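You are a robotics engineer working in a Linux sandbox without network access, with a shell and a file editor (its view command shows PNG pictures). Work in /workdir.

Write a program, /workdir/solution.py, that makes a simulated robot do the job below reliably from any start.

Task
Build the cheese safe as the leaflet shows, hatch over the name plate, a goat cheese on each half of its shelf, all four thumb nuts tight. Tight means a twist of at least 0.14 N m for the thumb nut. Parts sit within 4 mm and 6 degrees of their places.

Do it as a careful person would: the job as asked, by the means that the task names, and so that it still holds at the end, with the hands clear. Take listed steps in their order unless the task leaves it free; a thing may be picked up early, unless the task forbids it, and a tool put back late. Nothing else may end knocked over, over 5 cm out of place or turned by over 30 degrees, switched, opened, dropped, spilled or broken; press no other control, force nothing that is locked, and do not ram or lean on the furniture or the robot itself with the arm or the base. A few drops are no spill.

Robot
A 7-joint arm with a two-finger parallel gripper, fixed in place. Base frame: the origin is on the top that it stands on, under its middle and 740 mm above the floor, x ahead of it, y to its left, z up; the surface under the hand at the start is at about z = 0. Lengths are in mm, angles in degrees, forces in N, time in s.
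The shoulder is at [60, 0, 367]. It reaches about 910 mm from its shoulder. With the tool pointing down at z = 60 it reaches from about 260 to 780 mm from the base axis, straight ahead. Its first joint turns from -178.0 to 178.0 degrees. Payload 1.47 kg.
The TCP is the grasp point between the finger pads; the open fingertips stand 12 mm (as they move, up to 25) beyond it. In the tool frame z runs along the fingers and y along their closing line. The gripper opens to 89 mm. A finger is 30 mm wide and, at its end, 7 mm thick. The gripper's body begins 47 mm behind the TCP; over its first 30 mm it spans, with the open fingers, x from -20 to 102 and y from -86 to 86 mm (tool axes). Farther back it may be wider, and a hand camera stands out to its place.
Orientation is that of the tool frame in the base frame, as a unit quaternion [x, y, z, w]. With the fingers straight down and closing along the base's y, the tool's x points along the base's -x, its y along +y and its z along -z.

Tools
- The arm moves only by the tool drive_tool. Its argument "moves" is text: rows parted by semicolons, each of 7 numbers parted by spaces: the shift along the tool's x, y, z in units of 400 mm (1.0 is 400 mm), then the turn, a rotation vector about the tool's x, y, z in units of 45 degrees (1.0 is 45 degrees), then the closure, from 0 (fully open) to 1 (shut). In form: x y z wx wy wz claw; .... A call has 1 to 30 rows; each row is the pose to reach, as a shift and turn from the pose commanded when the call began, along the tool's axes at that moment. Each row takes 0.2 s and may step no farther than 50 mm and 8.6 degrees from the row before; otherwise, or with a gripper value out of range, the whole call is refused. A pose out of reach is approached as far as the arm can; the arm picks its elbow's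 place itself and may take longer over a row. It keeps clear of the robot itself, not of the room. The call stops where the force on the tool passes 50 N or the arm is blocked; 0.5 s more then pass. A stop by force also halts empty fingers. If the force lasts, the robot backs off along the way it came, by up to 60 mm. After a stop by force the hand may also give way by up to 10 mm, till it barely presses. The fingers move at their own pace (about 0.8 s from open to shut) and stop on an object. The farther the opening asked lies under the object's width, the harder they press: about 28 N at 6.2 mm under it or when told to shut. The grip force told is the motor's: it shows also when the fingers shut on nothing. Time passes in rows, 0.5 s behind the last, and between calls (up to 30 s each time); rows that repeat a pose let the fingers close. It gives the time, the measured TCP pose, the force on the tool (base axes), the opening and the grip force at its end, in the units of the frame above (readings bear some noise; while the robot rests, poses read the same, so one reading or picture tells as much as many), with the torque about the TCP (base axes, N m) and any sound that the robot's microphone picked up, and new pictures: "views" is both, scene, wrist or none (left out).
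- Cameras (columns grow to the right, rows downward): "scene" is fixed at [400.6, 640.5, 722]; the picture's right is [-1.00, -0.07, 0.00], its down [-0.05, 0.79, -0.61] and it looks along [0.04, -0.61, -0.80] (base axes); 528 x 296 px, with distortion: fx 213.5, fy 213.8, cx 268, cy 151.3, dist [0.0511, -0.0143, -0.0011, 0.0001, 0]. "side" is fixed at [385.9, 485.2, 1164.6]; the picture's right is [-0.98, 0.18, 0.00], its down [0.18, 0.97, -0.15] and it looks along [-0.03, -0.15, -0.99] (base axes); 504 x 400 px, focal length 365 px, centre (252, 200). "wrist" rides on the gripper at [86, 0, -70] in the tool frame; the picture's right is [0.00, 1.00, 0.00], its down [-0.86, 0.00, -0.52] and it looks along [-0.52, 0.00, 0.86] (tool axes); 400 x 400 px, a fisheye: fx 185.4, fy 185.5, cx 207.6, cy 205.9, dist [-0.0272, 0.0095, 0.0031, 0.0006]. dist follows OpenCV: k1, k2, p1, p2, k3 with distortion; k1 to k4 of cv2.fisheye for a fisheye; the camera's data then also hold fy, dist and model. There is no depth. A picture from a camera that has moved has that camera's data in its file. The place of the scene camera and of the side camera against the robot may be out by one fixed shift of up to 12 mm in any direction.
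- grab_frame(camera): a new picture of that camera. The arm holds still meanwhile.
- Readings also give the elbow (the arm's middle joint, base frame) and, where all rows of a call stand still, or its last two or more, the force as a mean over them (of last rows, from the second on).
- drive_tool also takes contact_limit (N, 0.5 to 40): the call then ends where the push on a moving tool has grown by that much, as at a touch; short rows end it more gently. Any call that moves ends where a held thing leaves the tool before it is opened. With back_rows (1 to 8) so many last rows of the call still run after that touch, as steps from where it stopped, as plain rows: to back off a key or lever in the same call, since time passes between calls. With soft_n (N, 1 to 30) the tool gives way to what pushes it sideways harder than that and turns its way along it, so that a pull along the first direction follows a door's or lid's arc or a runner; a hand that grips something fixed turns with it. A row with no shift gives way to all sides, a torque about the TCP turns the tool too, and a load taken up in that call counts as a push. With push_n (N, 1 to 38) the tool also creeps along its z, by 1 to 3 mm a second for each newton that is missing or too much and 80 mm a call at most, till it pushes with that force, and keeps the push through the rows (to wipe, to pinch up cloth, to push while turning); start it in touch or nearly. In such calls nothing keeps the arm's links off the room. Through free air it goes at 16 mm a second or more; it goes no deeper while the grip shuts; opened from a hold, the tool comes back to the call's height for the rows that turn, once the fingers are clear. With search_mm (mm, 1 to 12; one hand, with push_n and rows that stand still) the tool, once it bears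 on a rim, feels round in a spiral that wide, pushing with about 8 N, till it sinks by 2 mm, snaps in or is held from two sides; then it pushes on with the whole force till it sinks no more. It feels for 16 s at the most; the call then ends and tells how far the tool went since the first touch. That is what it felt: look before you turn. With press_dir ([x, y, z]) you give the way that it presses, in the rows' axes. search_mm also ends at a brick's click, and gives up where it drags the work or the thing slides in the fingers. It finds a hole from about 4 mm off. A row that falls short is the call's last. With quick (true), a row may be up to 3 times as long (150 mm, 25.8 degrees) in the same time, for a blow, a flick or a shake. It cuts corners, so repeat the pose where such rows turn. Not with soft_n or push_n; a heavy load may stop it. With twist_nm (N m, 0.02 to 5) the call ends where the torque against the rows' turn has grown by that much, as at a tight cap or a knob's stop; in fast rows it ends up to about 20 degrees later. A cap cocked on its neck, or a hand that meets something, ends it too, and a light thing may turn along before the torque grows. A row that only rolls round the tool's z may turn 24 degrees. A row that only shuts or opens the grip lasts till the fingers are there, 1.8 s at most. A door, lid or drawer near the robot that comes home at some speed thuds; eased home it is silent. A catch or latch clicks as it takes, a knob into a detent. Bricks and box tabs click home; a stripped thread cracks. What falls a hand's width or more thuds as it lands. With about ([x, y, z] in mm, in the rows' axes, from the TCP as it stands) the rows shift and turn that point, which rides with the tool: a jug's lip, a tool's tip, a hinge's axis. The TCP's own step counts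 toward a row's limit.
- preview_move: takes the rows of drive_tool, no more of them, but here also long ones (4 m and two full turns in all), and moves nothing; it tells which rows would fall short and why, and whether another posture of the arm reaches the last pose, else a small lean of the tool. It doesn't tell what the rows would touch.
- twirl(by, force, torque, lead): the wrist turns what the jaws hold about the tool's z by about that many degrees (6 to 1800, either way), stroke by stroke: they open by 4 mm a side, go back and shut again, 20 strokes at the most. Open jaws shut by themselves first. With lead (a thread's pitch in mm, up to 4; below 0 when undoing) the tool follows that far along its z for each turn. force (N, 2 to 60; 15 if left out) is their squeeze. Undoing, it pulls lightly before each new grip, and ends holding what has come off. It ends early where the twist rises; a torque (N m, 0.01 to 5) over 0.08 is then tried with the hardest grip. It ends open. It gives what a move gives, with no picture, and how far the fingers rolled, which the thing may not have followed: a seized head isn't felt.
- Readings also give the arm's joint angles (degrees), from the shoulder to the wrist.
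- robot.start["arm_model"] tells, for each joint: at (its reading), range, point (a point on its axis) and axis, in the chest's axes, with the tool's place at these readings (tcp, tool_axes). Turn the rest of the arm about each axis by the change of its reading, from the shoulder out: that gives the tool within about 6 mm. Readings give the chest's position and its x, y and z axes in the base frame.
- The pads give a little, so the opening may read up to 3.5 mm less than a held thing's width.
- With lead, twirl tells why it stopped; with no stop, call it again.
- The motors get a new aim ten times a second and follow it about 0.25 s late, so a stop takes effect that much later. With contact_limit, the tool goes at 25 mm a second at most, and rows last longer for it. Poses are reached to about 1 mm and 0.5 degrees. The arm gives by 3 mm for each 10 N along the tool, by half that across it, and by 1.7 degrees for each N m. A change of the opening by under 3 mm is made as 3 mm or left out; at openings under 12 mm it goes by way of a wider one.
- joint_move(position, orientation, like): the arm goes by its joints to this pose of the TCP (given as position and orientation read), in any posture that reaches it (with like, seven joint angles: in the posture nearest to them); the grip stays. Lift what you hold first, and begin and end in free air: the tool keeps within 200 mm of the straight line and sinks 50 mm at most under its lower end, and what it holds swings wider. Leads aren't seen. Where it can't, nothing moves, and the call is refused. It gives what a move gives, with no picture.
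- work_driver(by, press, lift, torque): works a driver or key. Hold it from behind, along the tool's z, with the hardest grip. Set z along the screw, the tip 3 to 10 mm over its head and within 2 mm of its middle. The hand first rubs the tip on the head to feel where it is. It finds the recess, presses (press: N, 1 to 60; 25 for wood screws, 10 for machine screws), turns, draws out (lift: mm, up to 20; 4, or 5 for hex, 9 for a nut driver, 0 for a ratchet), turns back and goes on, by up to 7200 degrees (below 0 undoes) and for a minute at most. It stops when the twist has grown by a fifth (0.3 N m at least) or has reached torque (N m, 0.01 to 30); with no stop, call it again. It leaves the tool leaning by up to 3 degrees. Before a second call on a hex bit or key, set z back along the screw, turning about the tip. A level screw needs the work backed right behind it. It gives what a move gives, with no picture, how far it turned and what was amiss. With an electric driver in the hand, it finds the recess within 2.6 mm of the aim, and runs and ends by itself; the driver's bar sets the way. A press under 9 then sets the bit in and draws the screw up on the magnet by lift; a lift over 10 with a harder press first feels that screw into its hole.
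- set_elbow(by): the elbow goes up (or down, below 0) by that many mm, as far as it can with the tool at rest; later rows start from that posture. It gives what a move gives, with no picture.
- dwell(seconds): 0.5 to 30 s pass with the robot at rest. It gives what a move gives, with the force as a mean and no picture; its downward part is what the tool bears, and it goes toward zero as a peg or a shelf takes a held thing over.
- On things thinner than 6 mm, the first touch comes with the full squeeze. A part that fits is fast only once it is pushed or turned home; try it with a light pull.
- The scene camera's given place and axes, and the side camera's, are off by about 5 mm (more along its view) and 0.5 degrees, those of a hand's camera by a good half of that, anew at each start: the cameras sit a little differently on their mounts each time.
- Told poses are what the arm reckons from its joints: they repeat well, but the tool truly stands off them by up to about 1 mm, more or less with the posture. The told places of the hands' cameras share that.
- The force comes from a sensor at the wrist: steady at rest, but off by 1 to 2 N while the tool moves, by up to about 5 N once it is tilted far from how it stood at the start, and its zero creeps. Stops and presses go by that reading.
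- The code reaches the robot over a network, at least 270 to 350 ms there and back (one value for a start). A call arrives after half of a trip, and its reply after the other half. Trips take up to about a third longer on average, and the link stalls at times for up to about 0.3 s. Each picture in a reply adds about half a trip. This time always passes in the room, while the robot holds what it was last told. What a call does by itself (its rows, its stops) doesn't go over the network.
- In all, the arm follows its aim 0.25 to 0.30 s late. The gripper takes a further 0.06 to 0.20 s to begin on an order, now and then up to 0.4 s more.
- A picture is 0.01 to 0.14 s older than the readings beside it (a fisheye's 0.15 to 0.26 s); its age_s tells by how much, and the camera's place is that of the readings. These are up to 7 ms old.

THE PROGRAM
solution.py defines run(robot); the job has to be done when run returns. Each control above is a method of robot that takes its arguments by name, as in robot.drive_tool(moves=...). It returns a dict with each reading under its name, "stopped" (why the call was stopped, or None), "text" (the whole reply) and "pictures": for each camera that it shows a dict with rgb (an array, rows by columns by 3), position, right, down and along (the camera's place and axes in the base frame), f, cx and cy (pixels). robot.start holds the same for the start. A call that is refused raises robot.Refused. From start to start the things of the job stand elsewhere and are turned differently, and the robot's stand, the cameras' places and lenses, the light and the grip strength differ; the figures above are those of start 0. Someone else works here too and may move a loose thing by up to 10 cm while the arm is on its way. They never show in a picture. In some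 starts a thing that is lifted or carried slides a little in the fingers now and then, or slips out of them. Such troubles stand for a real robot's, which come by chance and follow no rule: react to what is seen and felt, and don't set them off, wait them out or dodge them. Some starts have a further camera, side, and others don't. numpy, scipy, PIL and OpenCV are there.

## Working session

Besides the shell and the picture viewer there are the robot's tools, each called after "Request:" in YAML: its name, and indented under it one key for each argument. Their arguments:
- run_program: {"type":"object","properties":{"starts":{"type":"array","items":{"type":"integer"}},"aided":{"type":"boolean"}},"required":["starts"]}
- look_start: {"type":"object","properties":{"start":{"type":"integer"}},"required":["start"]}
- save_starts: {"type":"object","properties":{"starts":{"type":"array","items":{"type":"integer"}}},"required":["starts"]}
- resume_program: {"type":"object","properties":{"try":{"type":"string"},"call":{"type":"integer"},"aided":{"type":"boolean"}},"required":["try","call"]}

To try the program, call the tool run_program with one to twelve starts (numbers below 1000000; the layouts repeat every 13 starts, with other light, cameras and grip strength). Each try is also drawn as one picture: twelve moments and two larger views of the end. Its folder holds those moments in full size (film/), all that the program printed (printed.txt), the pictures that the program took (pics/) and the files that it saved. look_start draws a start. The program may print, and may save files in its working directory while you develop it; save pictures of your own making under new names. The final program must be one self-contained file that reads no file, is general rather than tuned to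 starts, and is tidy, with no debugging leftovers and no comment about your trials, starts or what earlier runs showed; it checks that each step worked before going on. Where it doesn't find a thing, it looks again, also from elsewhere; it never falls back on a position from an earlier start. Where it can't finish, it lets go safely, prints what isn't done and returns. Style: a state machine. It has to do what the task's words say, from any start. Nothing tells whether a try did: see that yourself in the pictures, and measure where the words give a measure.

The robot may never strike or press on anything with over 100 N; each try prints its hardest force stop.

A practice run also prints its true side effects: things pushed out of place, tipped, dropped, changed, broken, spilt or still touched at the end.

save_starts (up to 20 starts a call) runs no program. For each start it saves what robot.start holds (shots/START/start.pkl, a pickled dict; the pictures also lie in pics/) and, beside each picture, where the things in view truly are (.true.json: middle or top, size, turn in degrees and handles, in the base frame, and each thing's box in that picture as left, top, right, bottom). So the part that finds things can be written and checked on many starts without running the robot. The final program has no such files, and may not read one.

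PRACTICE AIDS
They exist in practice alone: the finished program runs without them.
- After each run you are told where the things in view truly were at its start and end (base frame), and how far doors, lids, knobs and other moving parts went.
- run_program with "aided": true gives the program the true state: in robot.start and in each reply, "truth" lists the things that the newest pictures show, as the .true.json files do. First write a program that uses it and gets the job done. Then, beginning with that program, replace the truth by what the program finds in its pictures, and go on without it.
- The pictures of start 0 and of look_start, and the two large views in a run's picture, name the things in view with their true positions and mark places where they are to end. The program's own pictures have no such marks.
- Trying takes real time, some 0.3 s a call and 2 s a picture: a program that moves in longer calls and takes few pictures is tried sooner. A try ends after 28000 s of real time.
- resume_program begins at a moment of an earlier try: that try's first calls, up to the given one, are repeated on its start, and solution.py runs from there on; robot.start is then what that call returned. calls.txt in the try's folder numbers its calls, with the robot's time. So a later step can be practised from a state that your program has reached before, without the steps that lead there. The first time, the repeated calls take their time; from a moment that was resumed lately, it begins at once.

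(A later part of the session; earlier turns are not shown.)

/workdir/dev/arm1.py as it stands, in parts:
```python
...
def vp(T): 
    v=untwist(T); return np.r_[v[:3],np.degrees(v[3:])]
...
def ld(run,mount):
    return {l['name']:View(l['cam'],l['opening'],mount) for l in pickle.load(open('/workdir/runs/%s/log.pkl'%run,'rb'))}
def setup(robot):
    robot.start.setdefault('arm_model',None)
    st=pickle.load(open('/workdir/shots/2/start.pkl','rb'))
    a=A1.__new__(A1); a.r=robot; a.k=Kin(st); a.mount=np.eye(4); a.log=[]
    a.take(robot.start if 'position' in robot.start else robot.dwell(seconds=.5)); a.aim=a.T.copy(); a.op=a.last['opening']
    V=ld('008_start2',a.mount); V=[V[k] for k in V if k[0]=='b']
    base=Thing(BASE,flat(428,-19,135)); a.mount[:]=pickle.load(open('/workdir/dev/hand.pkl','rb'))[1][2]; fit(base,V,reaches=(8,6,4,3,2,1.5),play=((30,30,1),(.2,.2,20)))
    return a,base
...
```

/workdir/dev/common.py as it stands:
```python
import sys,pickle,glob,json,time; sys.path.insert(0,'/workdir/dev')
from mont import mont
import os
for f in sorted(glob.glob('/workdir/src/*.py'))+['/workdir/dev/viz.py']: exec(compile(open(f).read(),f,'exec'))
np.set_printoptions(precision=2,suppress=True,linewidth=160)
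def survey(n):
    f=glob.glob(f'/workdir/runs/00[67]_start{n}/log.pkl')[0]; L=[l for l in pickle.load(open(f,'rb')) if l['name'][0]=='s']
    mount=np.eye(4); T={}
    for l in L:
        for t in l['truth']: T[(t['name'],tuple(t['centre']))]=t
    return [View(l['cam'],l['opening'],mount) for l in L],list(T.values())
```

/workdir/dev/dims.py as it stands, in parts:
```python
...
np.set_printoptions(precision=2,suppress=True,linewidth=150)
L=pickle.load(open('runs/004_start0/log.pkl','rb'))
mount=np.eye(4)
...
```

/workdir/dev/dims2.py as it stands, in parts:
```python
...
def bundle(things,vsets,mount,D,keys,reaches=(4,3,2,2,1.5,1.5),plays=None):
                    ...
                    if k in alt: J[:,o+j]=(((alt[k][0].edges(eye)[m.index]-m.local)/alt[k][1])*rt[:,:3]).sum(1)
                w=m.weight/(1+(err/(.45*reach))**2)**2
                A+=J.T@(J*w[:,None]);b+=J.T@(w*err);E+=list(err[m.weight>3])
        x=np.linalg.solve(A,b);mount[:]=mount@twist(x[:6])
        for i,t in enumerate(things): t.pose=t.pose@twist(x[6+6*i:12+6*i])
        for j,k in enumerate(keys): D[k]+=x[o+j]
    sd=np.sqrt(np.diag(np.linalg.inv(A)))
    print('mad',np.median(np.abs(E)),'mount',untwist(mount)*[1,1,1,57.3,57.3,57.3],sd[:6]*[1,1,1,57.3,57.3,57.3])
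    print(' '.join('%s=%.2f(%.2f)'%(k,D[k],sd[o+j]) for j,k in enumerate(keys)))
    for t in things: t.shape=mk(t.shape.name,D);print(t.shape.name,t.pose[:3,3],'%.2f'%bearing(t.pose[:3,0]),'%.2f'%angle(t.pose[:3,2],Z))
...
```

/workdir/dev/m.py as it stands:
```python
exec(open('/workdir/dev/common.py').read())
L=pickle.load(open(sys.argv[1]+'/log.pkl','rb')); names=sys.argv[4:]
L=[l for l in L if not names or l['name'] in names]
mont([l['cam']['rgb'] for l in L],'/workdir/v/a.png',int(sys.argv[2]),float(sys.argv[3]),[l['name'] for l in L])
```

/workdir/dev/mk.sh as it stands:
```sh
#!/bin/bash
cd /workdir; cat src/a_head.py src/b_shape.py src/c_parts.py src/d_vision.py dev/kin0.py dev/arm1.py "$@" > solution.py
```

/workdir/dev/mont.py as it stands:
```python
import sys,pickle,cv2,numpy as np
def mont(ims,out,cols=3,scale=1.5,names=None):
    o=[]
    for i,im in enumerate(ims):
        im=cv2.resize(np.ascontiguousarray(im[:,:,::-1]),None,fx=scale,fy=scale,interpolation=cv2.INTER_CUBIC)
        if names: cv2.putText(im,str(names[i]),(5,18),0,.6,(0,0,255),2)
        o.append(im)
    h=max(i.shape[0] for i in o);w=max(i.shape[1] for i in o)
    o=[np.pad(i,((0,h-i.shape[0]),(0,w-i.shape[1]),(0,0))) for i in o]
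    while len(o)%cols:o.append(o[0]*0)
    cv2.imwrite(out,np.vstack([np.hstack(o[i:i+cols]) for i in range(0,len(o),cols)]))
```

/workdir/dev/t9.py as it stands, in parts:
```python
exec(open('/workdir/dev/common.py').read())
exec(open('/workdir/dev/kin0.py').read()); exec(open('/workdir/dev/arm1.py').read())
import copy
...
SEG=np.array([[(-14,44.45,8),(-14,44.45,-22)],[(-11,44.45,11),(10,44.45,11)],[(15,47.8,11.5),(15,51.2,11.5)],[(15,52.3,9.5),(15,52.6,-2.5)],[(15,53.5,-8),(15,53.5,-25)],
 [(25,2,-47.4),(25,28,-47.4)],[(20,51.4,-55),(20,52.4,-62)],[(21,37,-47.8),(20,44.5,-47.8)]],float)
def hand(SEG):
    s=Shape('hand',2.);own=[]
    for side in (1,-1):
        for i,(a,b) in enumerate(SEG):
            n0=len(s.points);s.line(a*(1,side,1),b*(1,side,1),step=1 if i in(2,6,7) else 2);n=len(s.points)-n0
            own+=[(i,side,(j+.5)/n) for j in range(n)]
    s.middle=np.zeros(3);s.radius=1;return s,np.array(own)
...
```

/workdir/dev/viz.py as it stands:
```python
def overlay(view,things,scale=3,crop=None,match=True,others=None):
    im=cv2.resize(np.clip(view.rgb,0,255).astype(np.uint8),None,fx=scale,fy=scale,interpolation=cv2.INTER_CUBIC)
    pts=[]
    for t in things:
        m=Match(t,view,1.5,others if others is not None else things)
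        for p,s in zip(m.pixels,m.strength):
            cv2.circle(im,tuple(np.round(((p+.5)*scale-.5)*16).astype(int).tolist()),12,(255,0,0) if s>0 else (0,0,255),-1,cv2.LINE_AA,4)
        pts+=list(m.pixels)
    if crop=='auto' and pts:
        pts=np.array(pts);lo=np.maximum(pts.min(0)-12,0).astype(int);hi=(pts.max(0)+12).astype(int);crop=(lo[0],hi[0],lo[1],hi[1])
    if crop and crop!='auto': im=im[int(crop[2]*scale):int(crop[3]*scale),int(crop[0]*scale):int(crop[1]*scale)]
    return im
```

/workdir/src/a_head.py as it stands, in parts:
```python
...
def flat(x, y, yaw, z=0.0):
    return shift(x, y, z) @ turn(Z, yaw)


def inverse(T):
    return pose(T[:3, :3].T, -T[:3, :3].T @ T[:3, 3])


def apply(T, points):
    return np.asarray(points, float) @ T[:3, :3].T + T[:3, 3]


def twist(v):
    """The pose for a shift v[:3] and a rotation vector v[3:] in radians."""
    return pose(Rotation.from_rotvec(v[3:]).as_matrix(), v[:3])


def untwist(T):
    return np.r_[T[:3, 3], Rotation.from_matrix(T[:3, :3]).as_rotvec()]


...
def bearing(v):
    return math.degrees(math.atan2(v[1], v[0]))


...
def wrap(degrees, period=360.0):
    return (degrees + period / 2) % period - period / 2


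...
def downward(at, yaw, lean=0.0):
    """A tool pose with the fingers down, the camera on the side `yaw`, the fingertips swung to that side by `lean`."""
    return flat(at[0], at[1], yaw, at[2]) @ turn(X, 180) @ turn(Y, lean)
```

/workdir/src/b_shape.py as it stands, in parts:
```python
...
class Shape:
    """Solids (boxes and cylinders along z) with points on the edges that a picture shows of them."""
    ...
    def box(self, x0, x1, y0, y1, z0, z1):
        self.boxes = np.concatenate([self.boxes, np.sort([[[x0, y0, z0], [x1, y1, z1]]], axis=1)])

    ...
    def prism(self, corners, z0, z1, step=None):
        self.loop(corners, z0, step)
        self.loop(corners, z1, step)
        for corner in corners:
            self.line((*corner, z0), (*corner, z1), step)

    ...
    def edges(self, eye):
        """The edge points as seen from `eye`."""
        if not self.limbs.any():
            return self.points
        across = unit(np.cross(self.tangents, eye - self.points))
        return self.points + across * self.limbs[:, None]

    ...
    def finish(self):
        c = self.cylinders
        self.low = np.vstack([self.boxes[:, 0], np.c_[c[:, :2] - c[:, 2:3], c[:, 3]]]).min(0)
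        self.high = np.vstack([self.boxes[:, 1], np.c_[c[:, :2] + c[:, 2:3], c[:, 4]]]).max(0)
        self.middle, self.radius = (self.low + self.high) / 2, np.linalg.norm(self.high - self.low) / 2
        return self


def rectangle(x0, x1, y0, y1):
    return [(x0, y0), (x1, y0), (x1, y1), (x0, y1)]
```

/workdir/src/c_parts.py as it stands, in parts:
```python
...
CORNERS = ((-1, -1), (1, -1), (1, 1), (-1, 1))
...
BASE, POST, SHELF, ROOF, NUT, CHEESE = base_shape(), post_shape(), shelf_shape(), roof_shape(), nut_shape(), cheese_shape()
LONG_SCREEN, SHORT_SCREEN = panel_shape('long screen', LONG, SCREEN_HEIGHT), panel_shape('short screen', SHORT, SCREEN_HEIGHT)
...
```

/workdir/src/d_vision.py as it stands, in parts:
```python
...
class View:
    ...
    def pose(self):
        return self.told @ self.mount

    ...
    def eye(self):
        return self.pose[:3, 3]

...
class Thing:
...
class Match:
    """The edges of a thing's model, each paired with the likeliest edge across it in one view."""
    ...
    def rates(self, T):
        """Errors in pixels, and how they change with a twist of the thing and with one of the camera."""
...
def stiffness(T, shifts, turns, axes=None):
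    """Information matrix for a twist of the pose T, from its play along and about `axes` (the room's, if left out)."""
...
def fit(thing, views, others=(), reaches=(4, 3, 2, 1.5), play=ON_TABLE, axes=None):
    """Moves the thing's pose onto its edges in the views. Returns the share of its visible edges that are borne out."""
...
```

Request:
resume_program:
  try: "010_start2"
  call: 97

```text
start 2: the program ran to its end; ended at 330 s after 92 calls; force stops 0; side effects: none; picture: runs/012_start2/film.png
truly, at the start (base frame, mm): slate base middle [428.0, -19.0, 92.0], turned 135.0 degrees; grooved post middle [523.0, 100.0, 73.0], turned -20.0 degrees; grooved post middle [529.0, 237.0, 73.0], turned 19.0 degrees; grooved post middle [508.0, 308.0, 73.0], turned -36.0 degrees; grooved post middle [246.0, 483.0, 73.0], turned 3.0 degrees; short screen middle [410.0, 226.0, 39.0], turned -135.0 degrees; short screen middle [382.0, 255.0, 39.0], turned -135.0 degrees; short screen middle [353.0, 283.0, 39.0], turned -135.0 degrees; short screen middle [325.0, 311.0, 39.0], turned -135.0 degrees; long screen middle [297.0, 339.0, 39.0], turned -135.0 degrees; long screen middle [269.0, 368.0, 39.0], turned -135.0 degrees; sliding hatch middle [240.0, 396.0, 93.0], turned -135.0 degrees; divided shelf middle [797.0, -116.0, 17.0], turned 134.0 degrees; goat cheese middle [665.0, -50.0, 15.0], turned 51.0 degrees; goat cheese middle [737.0, 50.0, 21.0], turned -15.0 degrees; notched roof middle [613.0, -244.0, 22.0], turned 161.0 degrees
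truly, at the end (base frame, mm): slate base middle [428.0, -19.0, 92.0], turned 135.0 degrees; grooved post middle [536.0, -39.0, 93.0], turned 137.0 degrees; grooved post middle [407.0, 88.0, 93.0], turned -136.0 degrees; grooved post middle [320.0, 0.0, 93.0], turned -45.0 degrees; grooved post middle [448.0, -127.0, 93.0], turned 45.0 degrees; short screen middle [363.0, 44.0, 58.0], turned 45.0 degrees; short screen middle [492.0, -84.0, 58.0], turned 45.0 degrees; short screen middle [353.0, 283.0, 39.0], turned -135.0 degrees; short screen middle [325.0, 311.0, 39.0], turned -135.0 degrees; long screen middle [321.0, -128.0, 4.0], turned -72.0 degrees; long screen middle [268.0, 368.0, 39.0], turned -135.0 degrees; sliding hatch middle [240.0, 396.0, 93.0], turned -135.0 degrees; divided shelf middle [426.0, -25.0, 74.0], turned 135.0 degrees; goat cheese middle [665.0, -50.0, 15.0], turned 51.0 degrees; goat cheese middle [737.0, 50.0, 21.0], turned -15.0 degrees; notched roof middle [613.0, -244.0, 22.0], turned 161.0 degrees
n, or is held from two sides; the commanded pose is now the measured one']
go [401.8 -80.2 225.2] err [-12.25  12.19 129.31] [0. 0. 0.] F [0.3, -0.1, 0.3] M [-0.01, 0.07, -0.01] op 8.1 28.5 stopped in row 1: the force on the tool changed by as much a
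left 126.57208423410034
go [400.7 -79.9 225.3] err [-1.1  0.3  0.1] [0. 0. 0.] F [0.3, -0.1, 0.1] M [-0.01, 0.07, 0.0] op 21.9 0.2 
go [400.5 -79.8 255.6] err [-1.3  0.4  0.4] [0. 0. 0.] F [0.3, 0.0, 0.0] M [-0.01, 0.06, 0.0] op 21.9 0.1 
lean 15
jm [ 793.  -119.6  259.4] err [ 0.21  0.47 -0.6 ] [ 0.2 -0.1 -0.1] F [0.4, 0.2, -0.1] M [-0.05, 0.06, 0.0] op 21.9 0.0 
go [ 792.6 -120.3   75.1] err [-0.19 -0.23  0.46] [ 0.3 -0.  -0. ] F [0.6, 0.0, 0.1] M [-0.03, 0.09, 0.01] op 30.0 0.2 
0.8536992120110825 shelf [ 800.82 -111.1     0.43] yaw 133.69 tilt 0.08
go [ 800.1 -111.7   36.4] err [-0.41 -0.13  0.72] [0.1 0.1 0. ] F [0.4, 0.0, 0.0] M [-0.03, 0.07, 0.01] op 30.0 0.0 
go [ 800.2 -111.3   36.5] err [-0.31  0.27  0.82] [ 0.  -0.1  0. ] F [0.7, 0.0, 0.0] M [0.0, 0.06, -0.04] op 11.9 27.9 
go [ 800.4 -111.4   76.7] err [-0.11  0.17  1.02] [0.1 0.1 0. ] F [0.3, 0.1, -1.0] M [-0.02, 0.07, 0.0] op 11.9 28.6 
inhand 0.79 [-9.35 -0.12 34.82] d [ 0.64  0.14 -0.11 -0.04  0.08 -0.04]
go [ 740.3 -111.9  276.2] err [-0.21 -0.33  0.52] [0.1 0.1 0. ] F [0.7, -0.2, -0.7] M [0.03, 0.11, 0.02] op 11.9 28.2 
go [ 740.5 -111.5  275.9] err [-0.01  0.07  0.22] [0.1 0.1 0. ] F [0.4, -0.1, -0.9] M [0.0, 0.07, 0.01] op 11.9 27.9 
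jm [428.  -17.1 248.4] err [-0.09  0.41  0.28] [ 0.1 -0.2 -0. ] F [0.4, -0.1, -0.9] M [0.0, 0.06, 0.01] op 11.9 27.7 
go [427.9 -17.2 233.5] err [-0.19  0.31  0.38] [ 0.2 -0.1 -0. ] F [0.4, 0.1, -1.0] M [-0.02, 0.07, 0.0] op 11.9 27.9 
inhand 0.81 [-9.37 -0.19 34.9 ] d [ 0.07 -0.01 -0.09 -0.02 -0.   -0.03]
0.7908373848902422 [ 0.19  0.11 -0.02  0.01 -0.   -0.17]
go [428.2 -17.5 229.2] err [-0.15  0.57 -0.3 ] [ 0.1 -0.1  0.2] F [0.3, 0.2, -0.8] M [-0.05, 0.06, 0.0] op 11.9 27.7 
go [428.1 -18.3 219.7] err [-0.3  -0.2   0.19] [ 0.1 -0.1  0.2] F [0.4, 0.2, -0.8] M [-0.03, 0.07, -0.01] op 11.9 27.9 
go [428.9 -17.9 210.1] err [ 0.04  0.53 86.81] [-0.1 -0.1  0.1] F [0.5, 0.2, -0.9] M [-0.04, 0.08, 0.0] op 11.9 27.5 stopped in row 2: the force on the tool changed by as much a
left 82.59616532423325
go [428.6 -17.6 210.7] err [-0.3  0.3  0.6] [ 0.  0. -0.] F [0.4, 0.0, 0.1] M [-0.01, 0.07, 0.0] op 30.5 0.1 
go [427.8 -18.4 240.3] err [-1.1 -0.5  0.2] [ 0.  0. -0.] F [0.4, 0.1, 0.1] M [-0.03, 0.06, -0.01] op 30.5 0.1
```

```bash
cd /workdir && grep -v "joints allow" runs/012_start2/printed.txt | cut -c1-135 | awk '/^fit/{c++} c>=3' | head -19; python dev/m.py runs/012_start2 4 1.1 s21 s23 i2 i2x h1 h3 sh shy
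```

```text
fit 0.680274767300718 long screen [296.2  341.29   6.22] yaw 45.24 tilt 0.09
go [270.5 317.3  80.2] err [-0.21  0.82  0.  ] [-0.1  0.1 -0.1] F [0.5, 0.1, 0.3] M [-0.03, 0.09, 0.0] op 21.9 0.1 
go [271.  316.9  80. ] err [ 0.29  0.42 -0.2 ] [-0.3  0.1  0.1] F [1.4, -1.0, 0.2] M [-0.07, 0.02, -0.02] op 8.1 27.6 
go [270.2 316.9 140.5] err [-0.51  0.42  0.3 ] [-0.1 -0.   0.1] F [0.2, 0.1, 0.1] M [-0.04, 0.05, -0.01] op 8.1 28.2 
inhand 0.74 [18.83 -0.03 79.33] d [-0.07  0.58 -0.03 -0.69 -0.02 -0.53]
go [270.2 315.9 310.8] err [-0.51 -0.58  0.6 ] [-0.1 -0.   0.1] F [0.6, 0.2, -0.2] M [-0.05, 0.11, 0.01] op 8.1 27.9 
go [270.5 316.2 310.6] err [-0.21 -0.28  0.4 ] [-0.1 -0.   0.1] F [0.3, 0.0, -0.3] M [-0.02, 0.08, 0.0] op 8.1 27.7 
jm [410.  -86.  260.4] err [-0.09 -0.46  0.48] [ 0.3 -0.2  0.3] F [0.2, 0.1, -0.1] M [-0.04, 0.05, 0.01] op 8.1 27.7 
go [410.  -85.5 245.1] err [-0.09  0.04  0.18] [ 0.2 -0.1  0.3] F [0.4, 0.0, -0.1] M [-0.03, 0.06, 0.01] op 8.1 27.7 
inhand 0.67 [18.83  0.2  79.34] d [ 0.   -0.22 -0.01  0.3   0.    0.74]
0.8528609596558812 [-0.05  0.96  0.01 -0.02 -0.03 -0.12]
go [407.8 -87.1 240.7] err [-0.59  0.3   0.07] [-0.1 -0.3  0.3] F [0.4, 0.1, -0.2] M [-0.02, 0.08, 0.01] op 8.1 27.6 
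go [408.6 -87.3 237.2] err [0.19 0.08 6.57] [-0.1 -0.3  0.1] F [0.0, 0.1, 1.1] M [-0.07, 0.03, 0.0] op 8.1 27.7 stopped in row 4: the f
go [400.9 -79.9 225.7] err [ -7.7   7.4 -11.5] [ 0.1 -7.7 -0.1] F [0.3, 0.0, 0.7] M [-0.02, 0.03, -0.01] op 8.1 28.2 stopped in row 4: 
go [401.8 -80.2 225.2] err [-12.25  12.19 129.31] [0. 0. 0.] F [0.3, -0.1, 0.3] M [-0.01, 0.07, -0.01] op 8.1 28.5 stopped in row 1: th
left 126.57208423410034
go [400.7 -79.9 225.3] err [-1.1  0.3  0.1] [0. 0. 0.] F [0.3, -0.1, 0.1] M [-0.01, 0.07, 0.0] op 21.9 0.2 
go [400.5 -79.8 255.6] err [-1.3  0.4  0.4] [0. 0. 0.] F [0.3, 0.0, 0.0] M [-0.01, 0.06, 0.0] op 21.9 0.1 
lean 15
```

View /workdir/v/a.png

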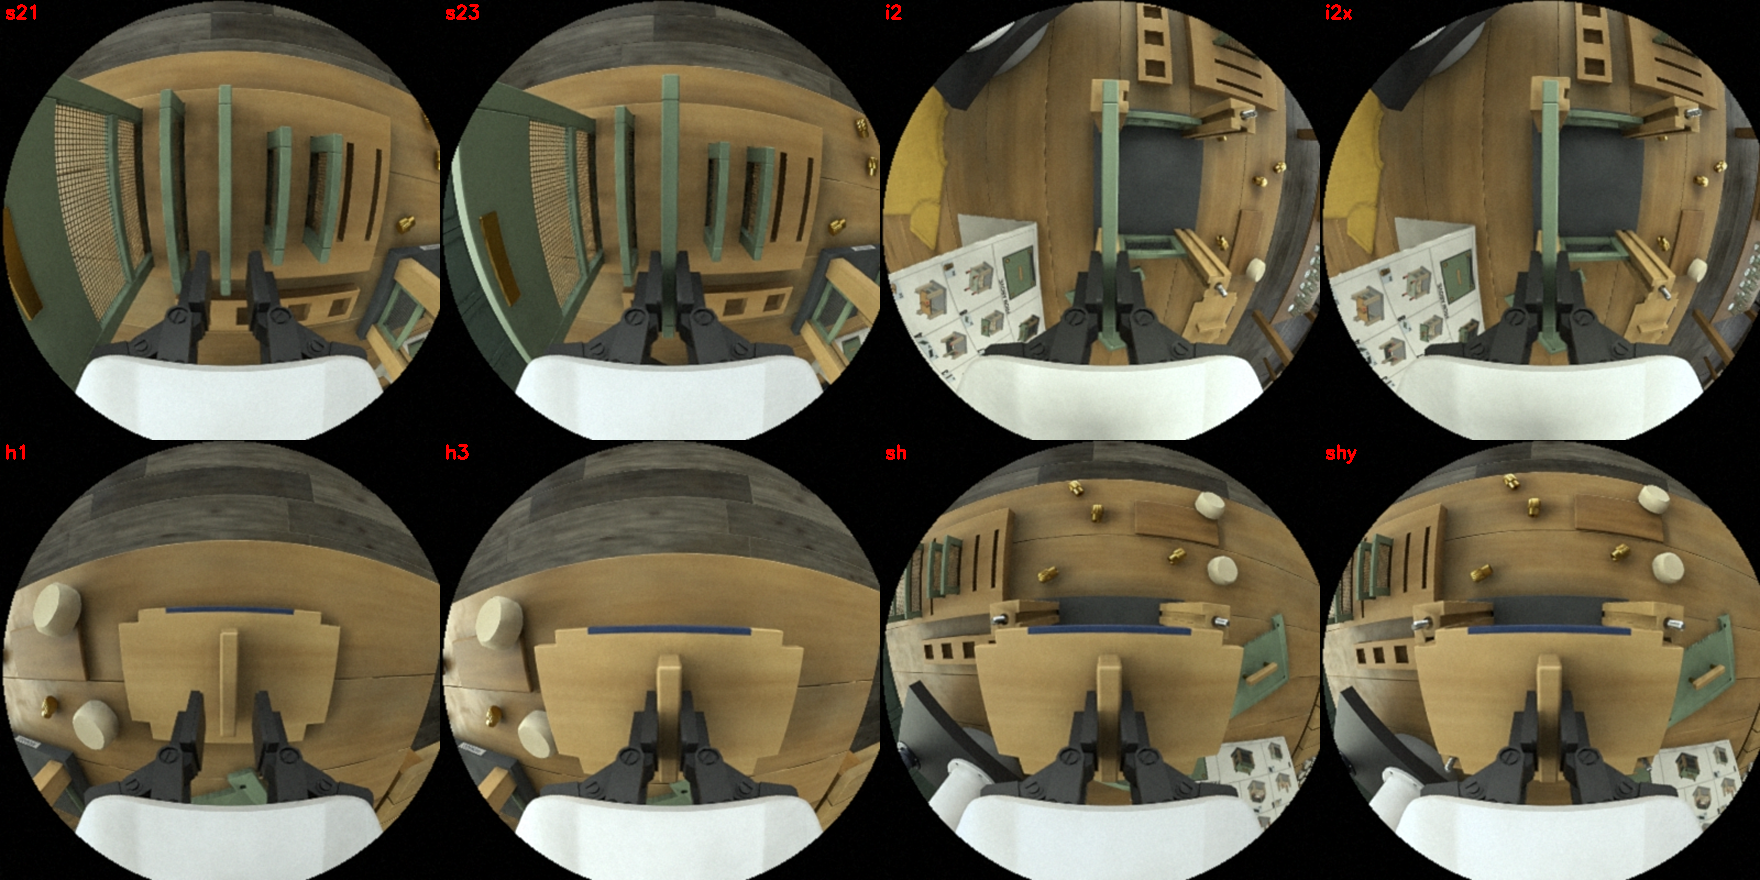

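```bash
cd /workdir && cat > dev/dimfit.py <<'E'
def dimfit(make,D,keys,items,reaches=(3,2,2,1.5,1.5,1.5),sd=2):
    """items: (thing,views,play,others)"""
    D0=dict(D);priors=[t.pose for t,*_ in items]
    for reach in reaches:
        o=6*len(items);n=o+len(keys);A=np.zeros((n,n));b=np.zeros(n);E=[]
        for j,k in enumerate(keys): A[o+j,o+j]=1/sd**2;b[o+j]=(D0[k]-D[k])/sd**2
        s0=make(D);alt={}
        for k in keys:
            for e in (1e-3,-1e-3):
                s2=make({**D,k:D[k]+e})
                if len(s2.points)==len(s0.points): alt[k]=(s2,e);break
        for i,(t,views,play,others) in enumerate(items):
            t.shape=s0;sl=slice(6*i,6+6*i);info=stiffness(t.pose,*play);A[sl,sl]+=info;b[sl]-=info@untwist(inverse(priors[i])@t.pose)
            for v in views:
                m=Match(t,v,reach,others)
                if not m.count: continue
                err,rt,rc=m.rates(t.pose);J=np.zeros((m.count,n));J[:,sl]=rt;eye=apply(inverse(t.pose),v.eye)
                for j,k in enumerate(keys):
                    if k in alt: J[:,o+j]=(((alt[k][0].edges(eye)[m.index]-m.local)/alt[k][1])*rt[:,:3]).sum(1)
                w=m.weight/(1+(err/(.45*reach))**2)**2;A+=J.T@(J*w[:,None]);b+=J.T@(w*err);E+=list(err[m.strength>2])
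        x=np.linalg.solve(A,b)
        for i,(t,*_) in enumerate(items): t.pose=t.pose@twist(x[6*i:6+6*i])
        for j,k in enumerate(keys): D[k]+=x[o+j]
    s=np.sqrt(np.diag(np.linalg.inv(A)))
    print('mad %.2f'%np.median(np.abs(E)),' '.join('%s=%.2f(%.2f)'%(k,D[k],s[o+j]) for j,k in enumerate(keys)))
    for t,*_ in items: t.shape=make(D)
E
cat > dev/t13.py <<'E'
exec(open('/workdir/dev/common.py').read())
for f in('arm1','shapes0','dimfit'): exec(open(f'/workdir/dev/{f}.py').read())
MO=pickle.load(open('dev/hand.pkl','rb'))[1];mount=MO[2]
V=ld('012_start2',mount)
def make(D):
    g=type('D',(),D);s=Shape('shelf',4); s.box(-g.X,g.X,-g.yf,g.yb,0,g.Z); s.box(-g.x,g.x,-g.F,g.B,0,g.Z)
    s.prism([(-g.x,-g.F),(g.x,-g.F),(g.x,-g.yf),(g.X,-g.yf),(g.X,g.yb),(g.x,g.yb),(g.x,g.B),(-g.x,g.B),(-g.x,g.yb),(-g.X,g.yb),(-g.X,-g.yf),(-g.x,-g.yf)],0,g.Z)
    s.box(-g.dx,g.dx,-g.dy,g.dy,0,g.dz); s.prism(rectangle(-g.dx,g.dx,-g.dy,g.dy),g.Z,g.dz);return s.finish()
D=dict(X=94,x=74.4,yf=46.4,yb=46.4,F=56.8,B=65.9,Z=8,dx=5.8,dy=40,dz=33.5)
t=Thing(SHELF,flat(800.8,-111.1,133.7));items=[(t,[V['h0'],V['h1'],V['h2']],((3,3,.5),(.2,.2,2)),[])]
M0=pickle.load(open('dev/mounts0.pkl','rb'))
for n in M0:
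    W,_=survey(n);W[0].mount[:]=MO[n]
    for a,P in M0[n][1]:
        if a=='shelf': items.append((Thing(SHELF,P),[w for w in W if np.linalg.norm(w.eye-P[:3,3])<520],((3,3,.5),(.2,.2,2)),[]))
dimfit(make,D,list(D),items[:1]);dimfit(make,D,list(D),items)
mont([overlay(V['h1'],[t],5,(100,320,140,290)),overlay(V['h3'],[Thing(t.shape,V['h3'].tool@inverse(V['h2'].tool)@t.pose)],4,(70,345,160,320))],'v/a.png',1,1)
base=Thing(BASE,flat(428.5,-18.5,135.5))
P=[Thing(POST,base.pose@flat(cx*90,cy*62,90*i,20)) for i,(cx,cy) in enumerate(CORNERS)]
for k,s,G in (('i2',LONG_SCREEN,downward((-35,0,74),0,12)),('i2x',LONG_SCREEN,downward((-35,0,74),0,12)),('sh',SHELF,downward((0,0,36),-90,15)),('shy',SHELF,downward((0,0,36),-90,15))):
    v=V[k];h=Thing(s,v.tool@inverse(G));fit(h,[v],play=((.2,1,.2),(1,.1,1)),axes=v.tool);print(k,'held',vp(inverse(base.pose)@h.pose))
    for p in P:
        q=Thing(POST,p.pose);sc=fit(q,[v],P+[h],reaches=(3,2,1.5),play=((1,1,.5),(.3,.3,2))) if 0 else fit(q,[v],[o for o in P if o is not p]+[h],reaches=(3,2,1.5),play=((1,1,.5),(.3,.3,2)));print('    %.2f'%sc,apply(inverse(base.pose)@q.pose,(0,0,145)),'%.1f'%wrap(bearing(q.pose[:3,0])-135.5,90))
E
python dev/t13.py
```

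```text
mad 0.28 X=93.61(0.28) x=73.86(0.23) yf=46.17(0.38) yb=46.29(0.43) F=56.38(0.37) B=66.14(0.47) Z=8.67(0.58) dx=5.44(0.09) dy=39.36(0.26) dz=33.61(0.84)
mad 0.20 X=94.02(0.10) x=74.32(0.10) yf=46.29(0.18) yb=46.52(0.20) F=56.95(0.18) B=66.02(0.19) Z=7.88(0.28) dx=5.52(0.06) dy=39.48(0.14) dz=32.43(0.38)
i2 held [  0.4   61.23 170.83   0.61   0.59   0.56]
    0.70 [-90.48 -62.28 165.08] 0.4
    0.76 [ 89.69 -62.5  165.07] 0.4
    0.80 [ 90.07  61.78 165.06] -1.3
    0.65 [-90.41  62.65 165.07] 1.0
i2x held [  0.72  62.23 163.07  -0.14   0.36  -0.25]
    0.68 [-90.19 -62.07 165.07] 0.0
    0.74 [ 89.75 -62.57 165.09] 0.4
    0.82 [ 90.24  61.75 165.  ] -1.4
    0.61 [-90.54  62.57 165.08] 1.1
sh held [  1.67  -0.44 196.66   0.13   0.29   0.13]
    0.73 [-89.98 -61.9  164.96] 0.1
    0.81 [ 89.86 -62.39 164.83] 0.3
    0.00 [ 90.  62. 165.] -0.0
    0.00 [-90.  62. 165.] -0.0
shy held [  0.22  -1.19 174.51   0.04   0.51  -0.37]
    0.73 [-90.13 -62.23 164.99] -0.0
    0.80 [ 90.18 -62.59 165.01] 0.3
    0.29 [ 90.7   62.   165.08] -0.0
    0.13 [-89.89  62.   164.99] -0.0
```

View /workdir/v/a.png

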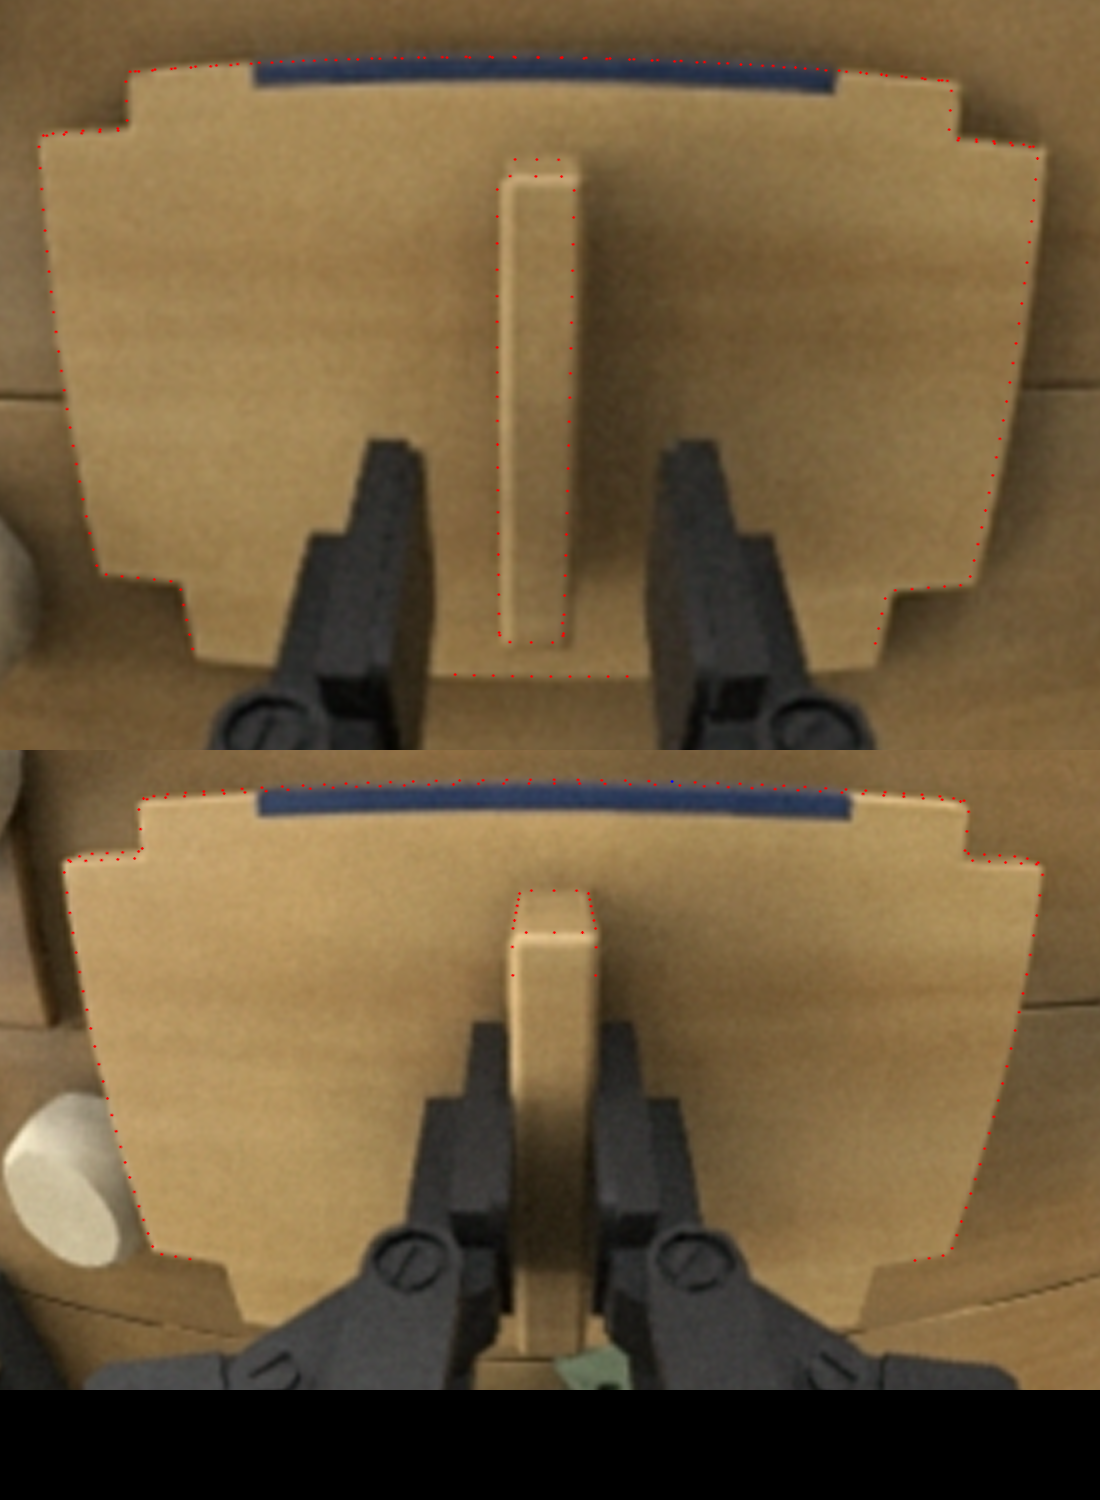

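```bash
cd /workdir
cat > dev/t14.py <<'E'
exec(open('/workdir/dev/common.py').read())
exec(open('/workdir/dev/arm1.py').read())
V=ld('004_start0',np.eye(4));print(list(V));V2=ld('010_start2',np.eye(4));V3=ld('008_start2',np.eye(4))
def brass(v):
    r,g,b=cv2.GaussianBlur(v.rgb,(0,0),1.5).transpose(2,0,1);return (g-b)/(g+8)
o=[]
for v in [V[k] for k in V if 'nut' in k][:4]+[V2['p5082'],V3['g0']]+[survey(6)[0][3],survey(9)[0][4]]:
    s=cv2.GaussianBlur(brass(v)*v.usable,(0,0),2);y,x=np.unravel_index(s.argmax(),s.shape);x=np.clip(x,25,375);y=np.clip(y,25,375)
    o.append(np.vstack([np.clip(v.rgb[y-25:y+25,x-25:x+25],0,255),np.repeat(np.clip((v.rgb[...,1]-v.rgb[...,2])/(v.rgb[...,1]+8)*300,0,255)[y-25:y+25,x-25:x+25,None],3,2)]).astype(np.uint8))
mont(o,'v/a.png',8,4.4)
E
python dev/t14.py
```

```text
['leaf_350_-5', 'leaf_260_-5', 'leaf_160_-5', 'leaf_70_-5', 'leaf_70_85', 'leaf_160_85', 'leaf_245_85', 'leaf_245_160', 'leaf_160_160', 'leaf_70_160', 'post_top_11', 'post_over_11', 'post_top_101', 'post_over_101', 'post_top_-79', 'post_over_-79', 'nutA_30', 'nutA_-60', 'nutD_90', 'nutD_30', 'base_90', 'rod_90', 'base_0', 'rod_0', 'base_-45', 'rod_-45', 'roof_90', 'roof_0', 'shelf', 'rack_0', 'rack2', 'rack3']
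```

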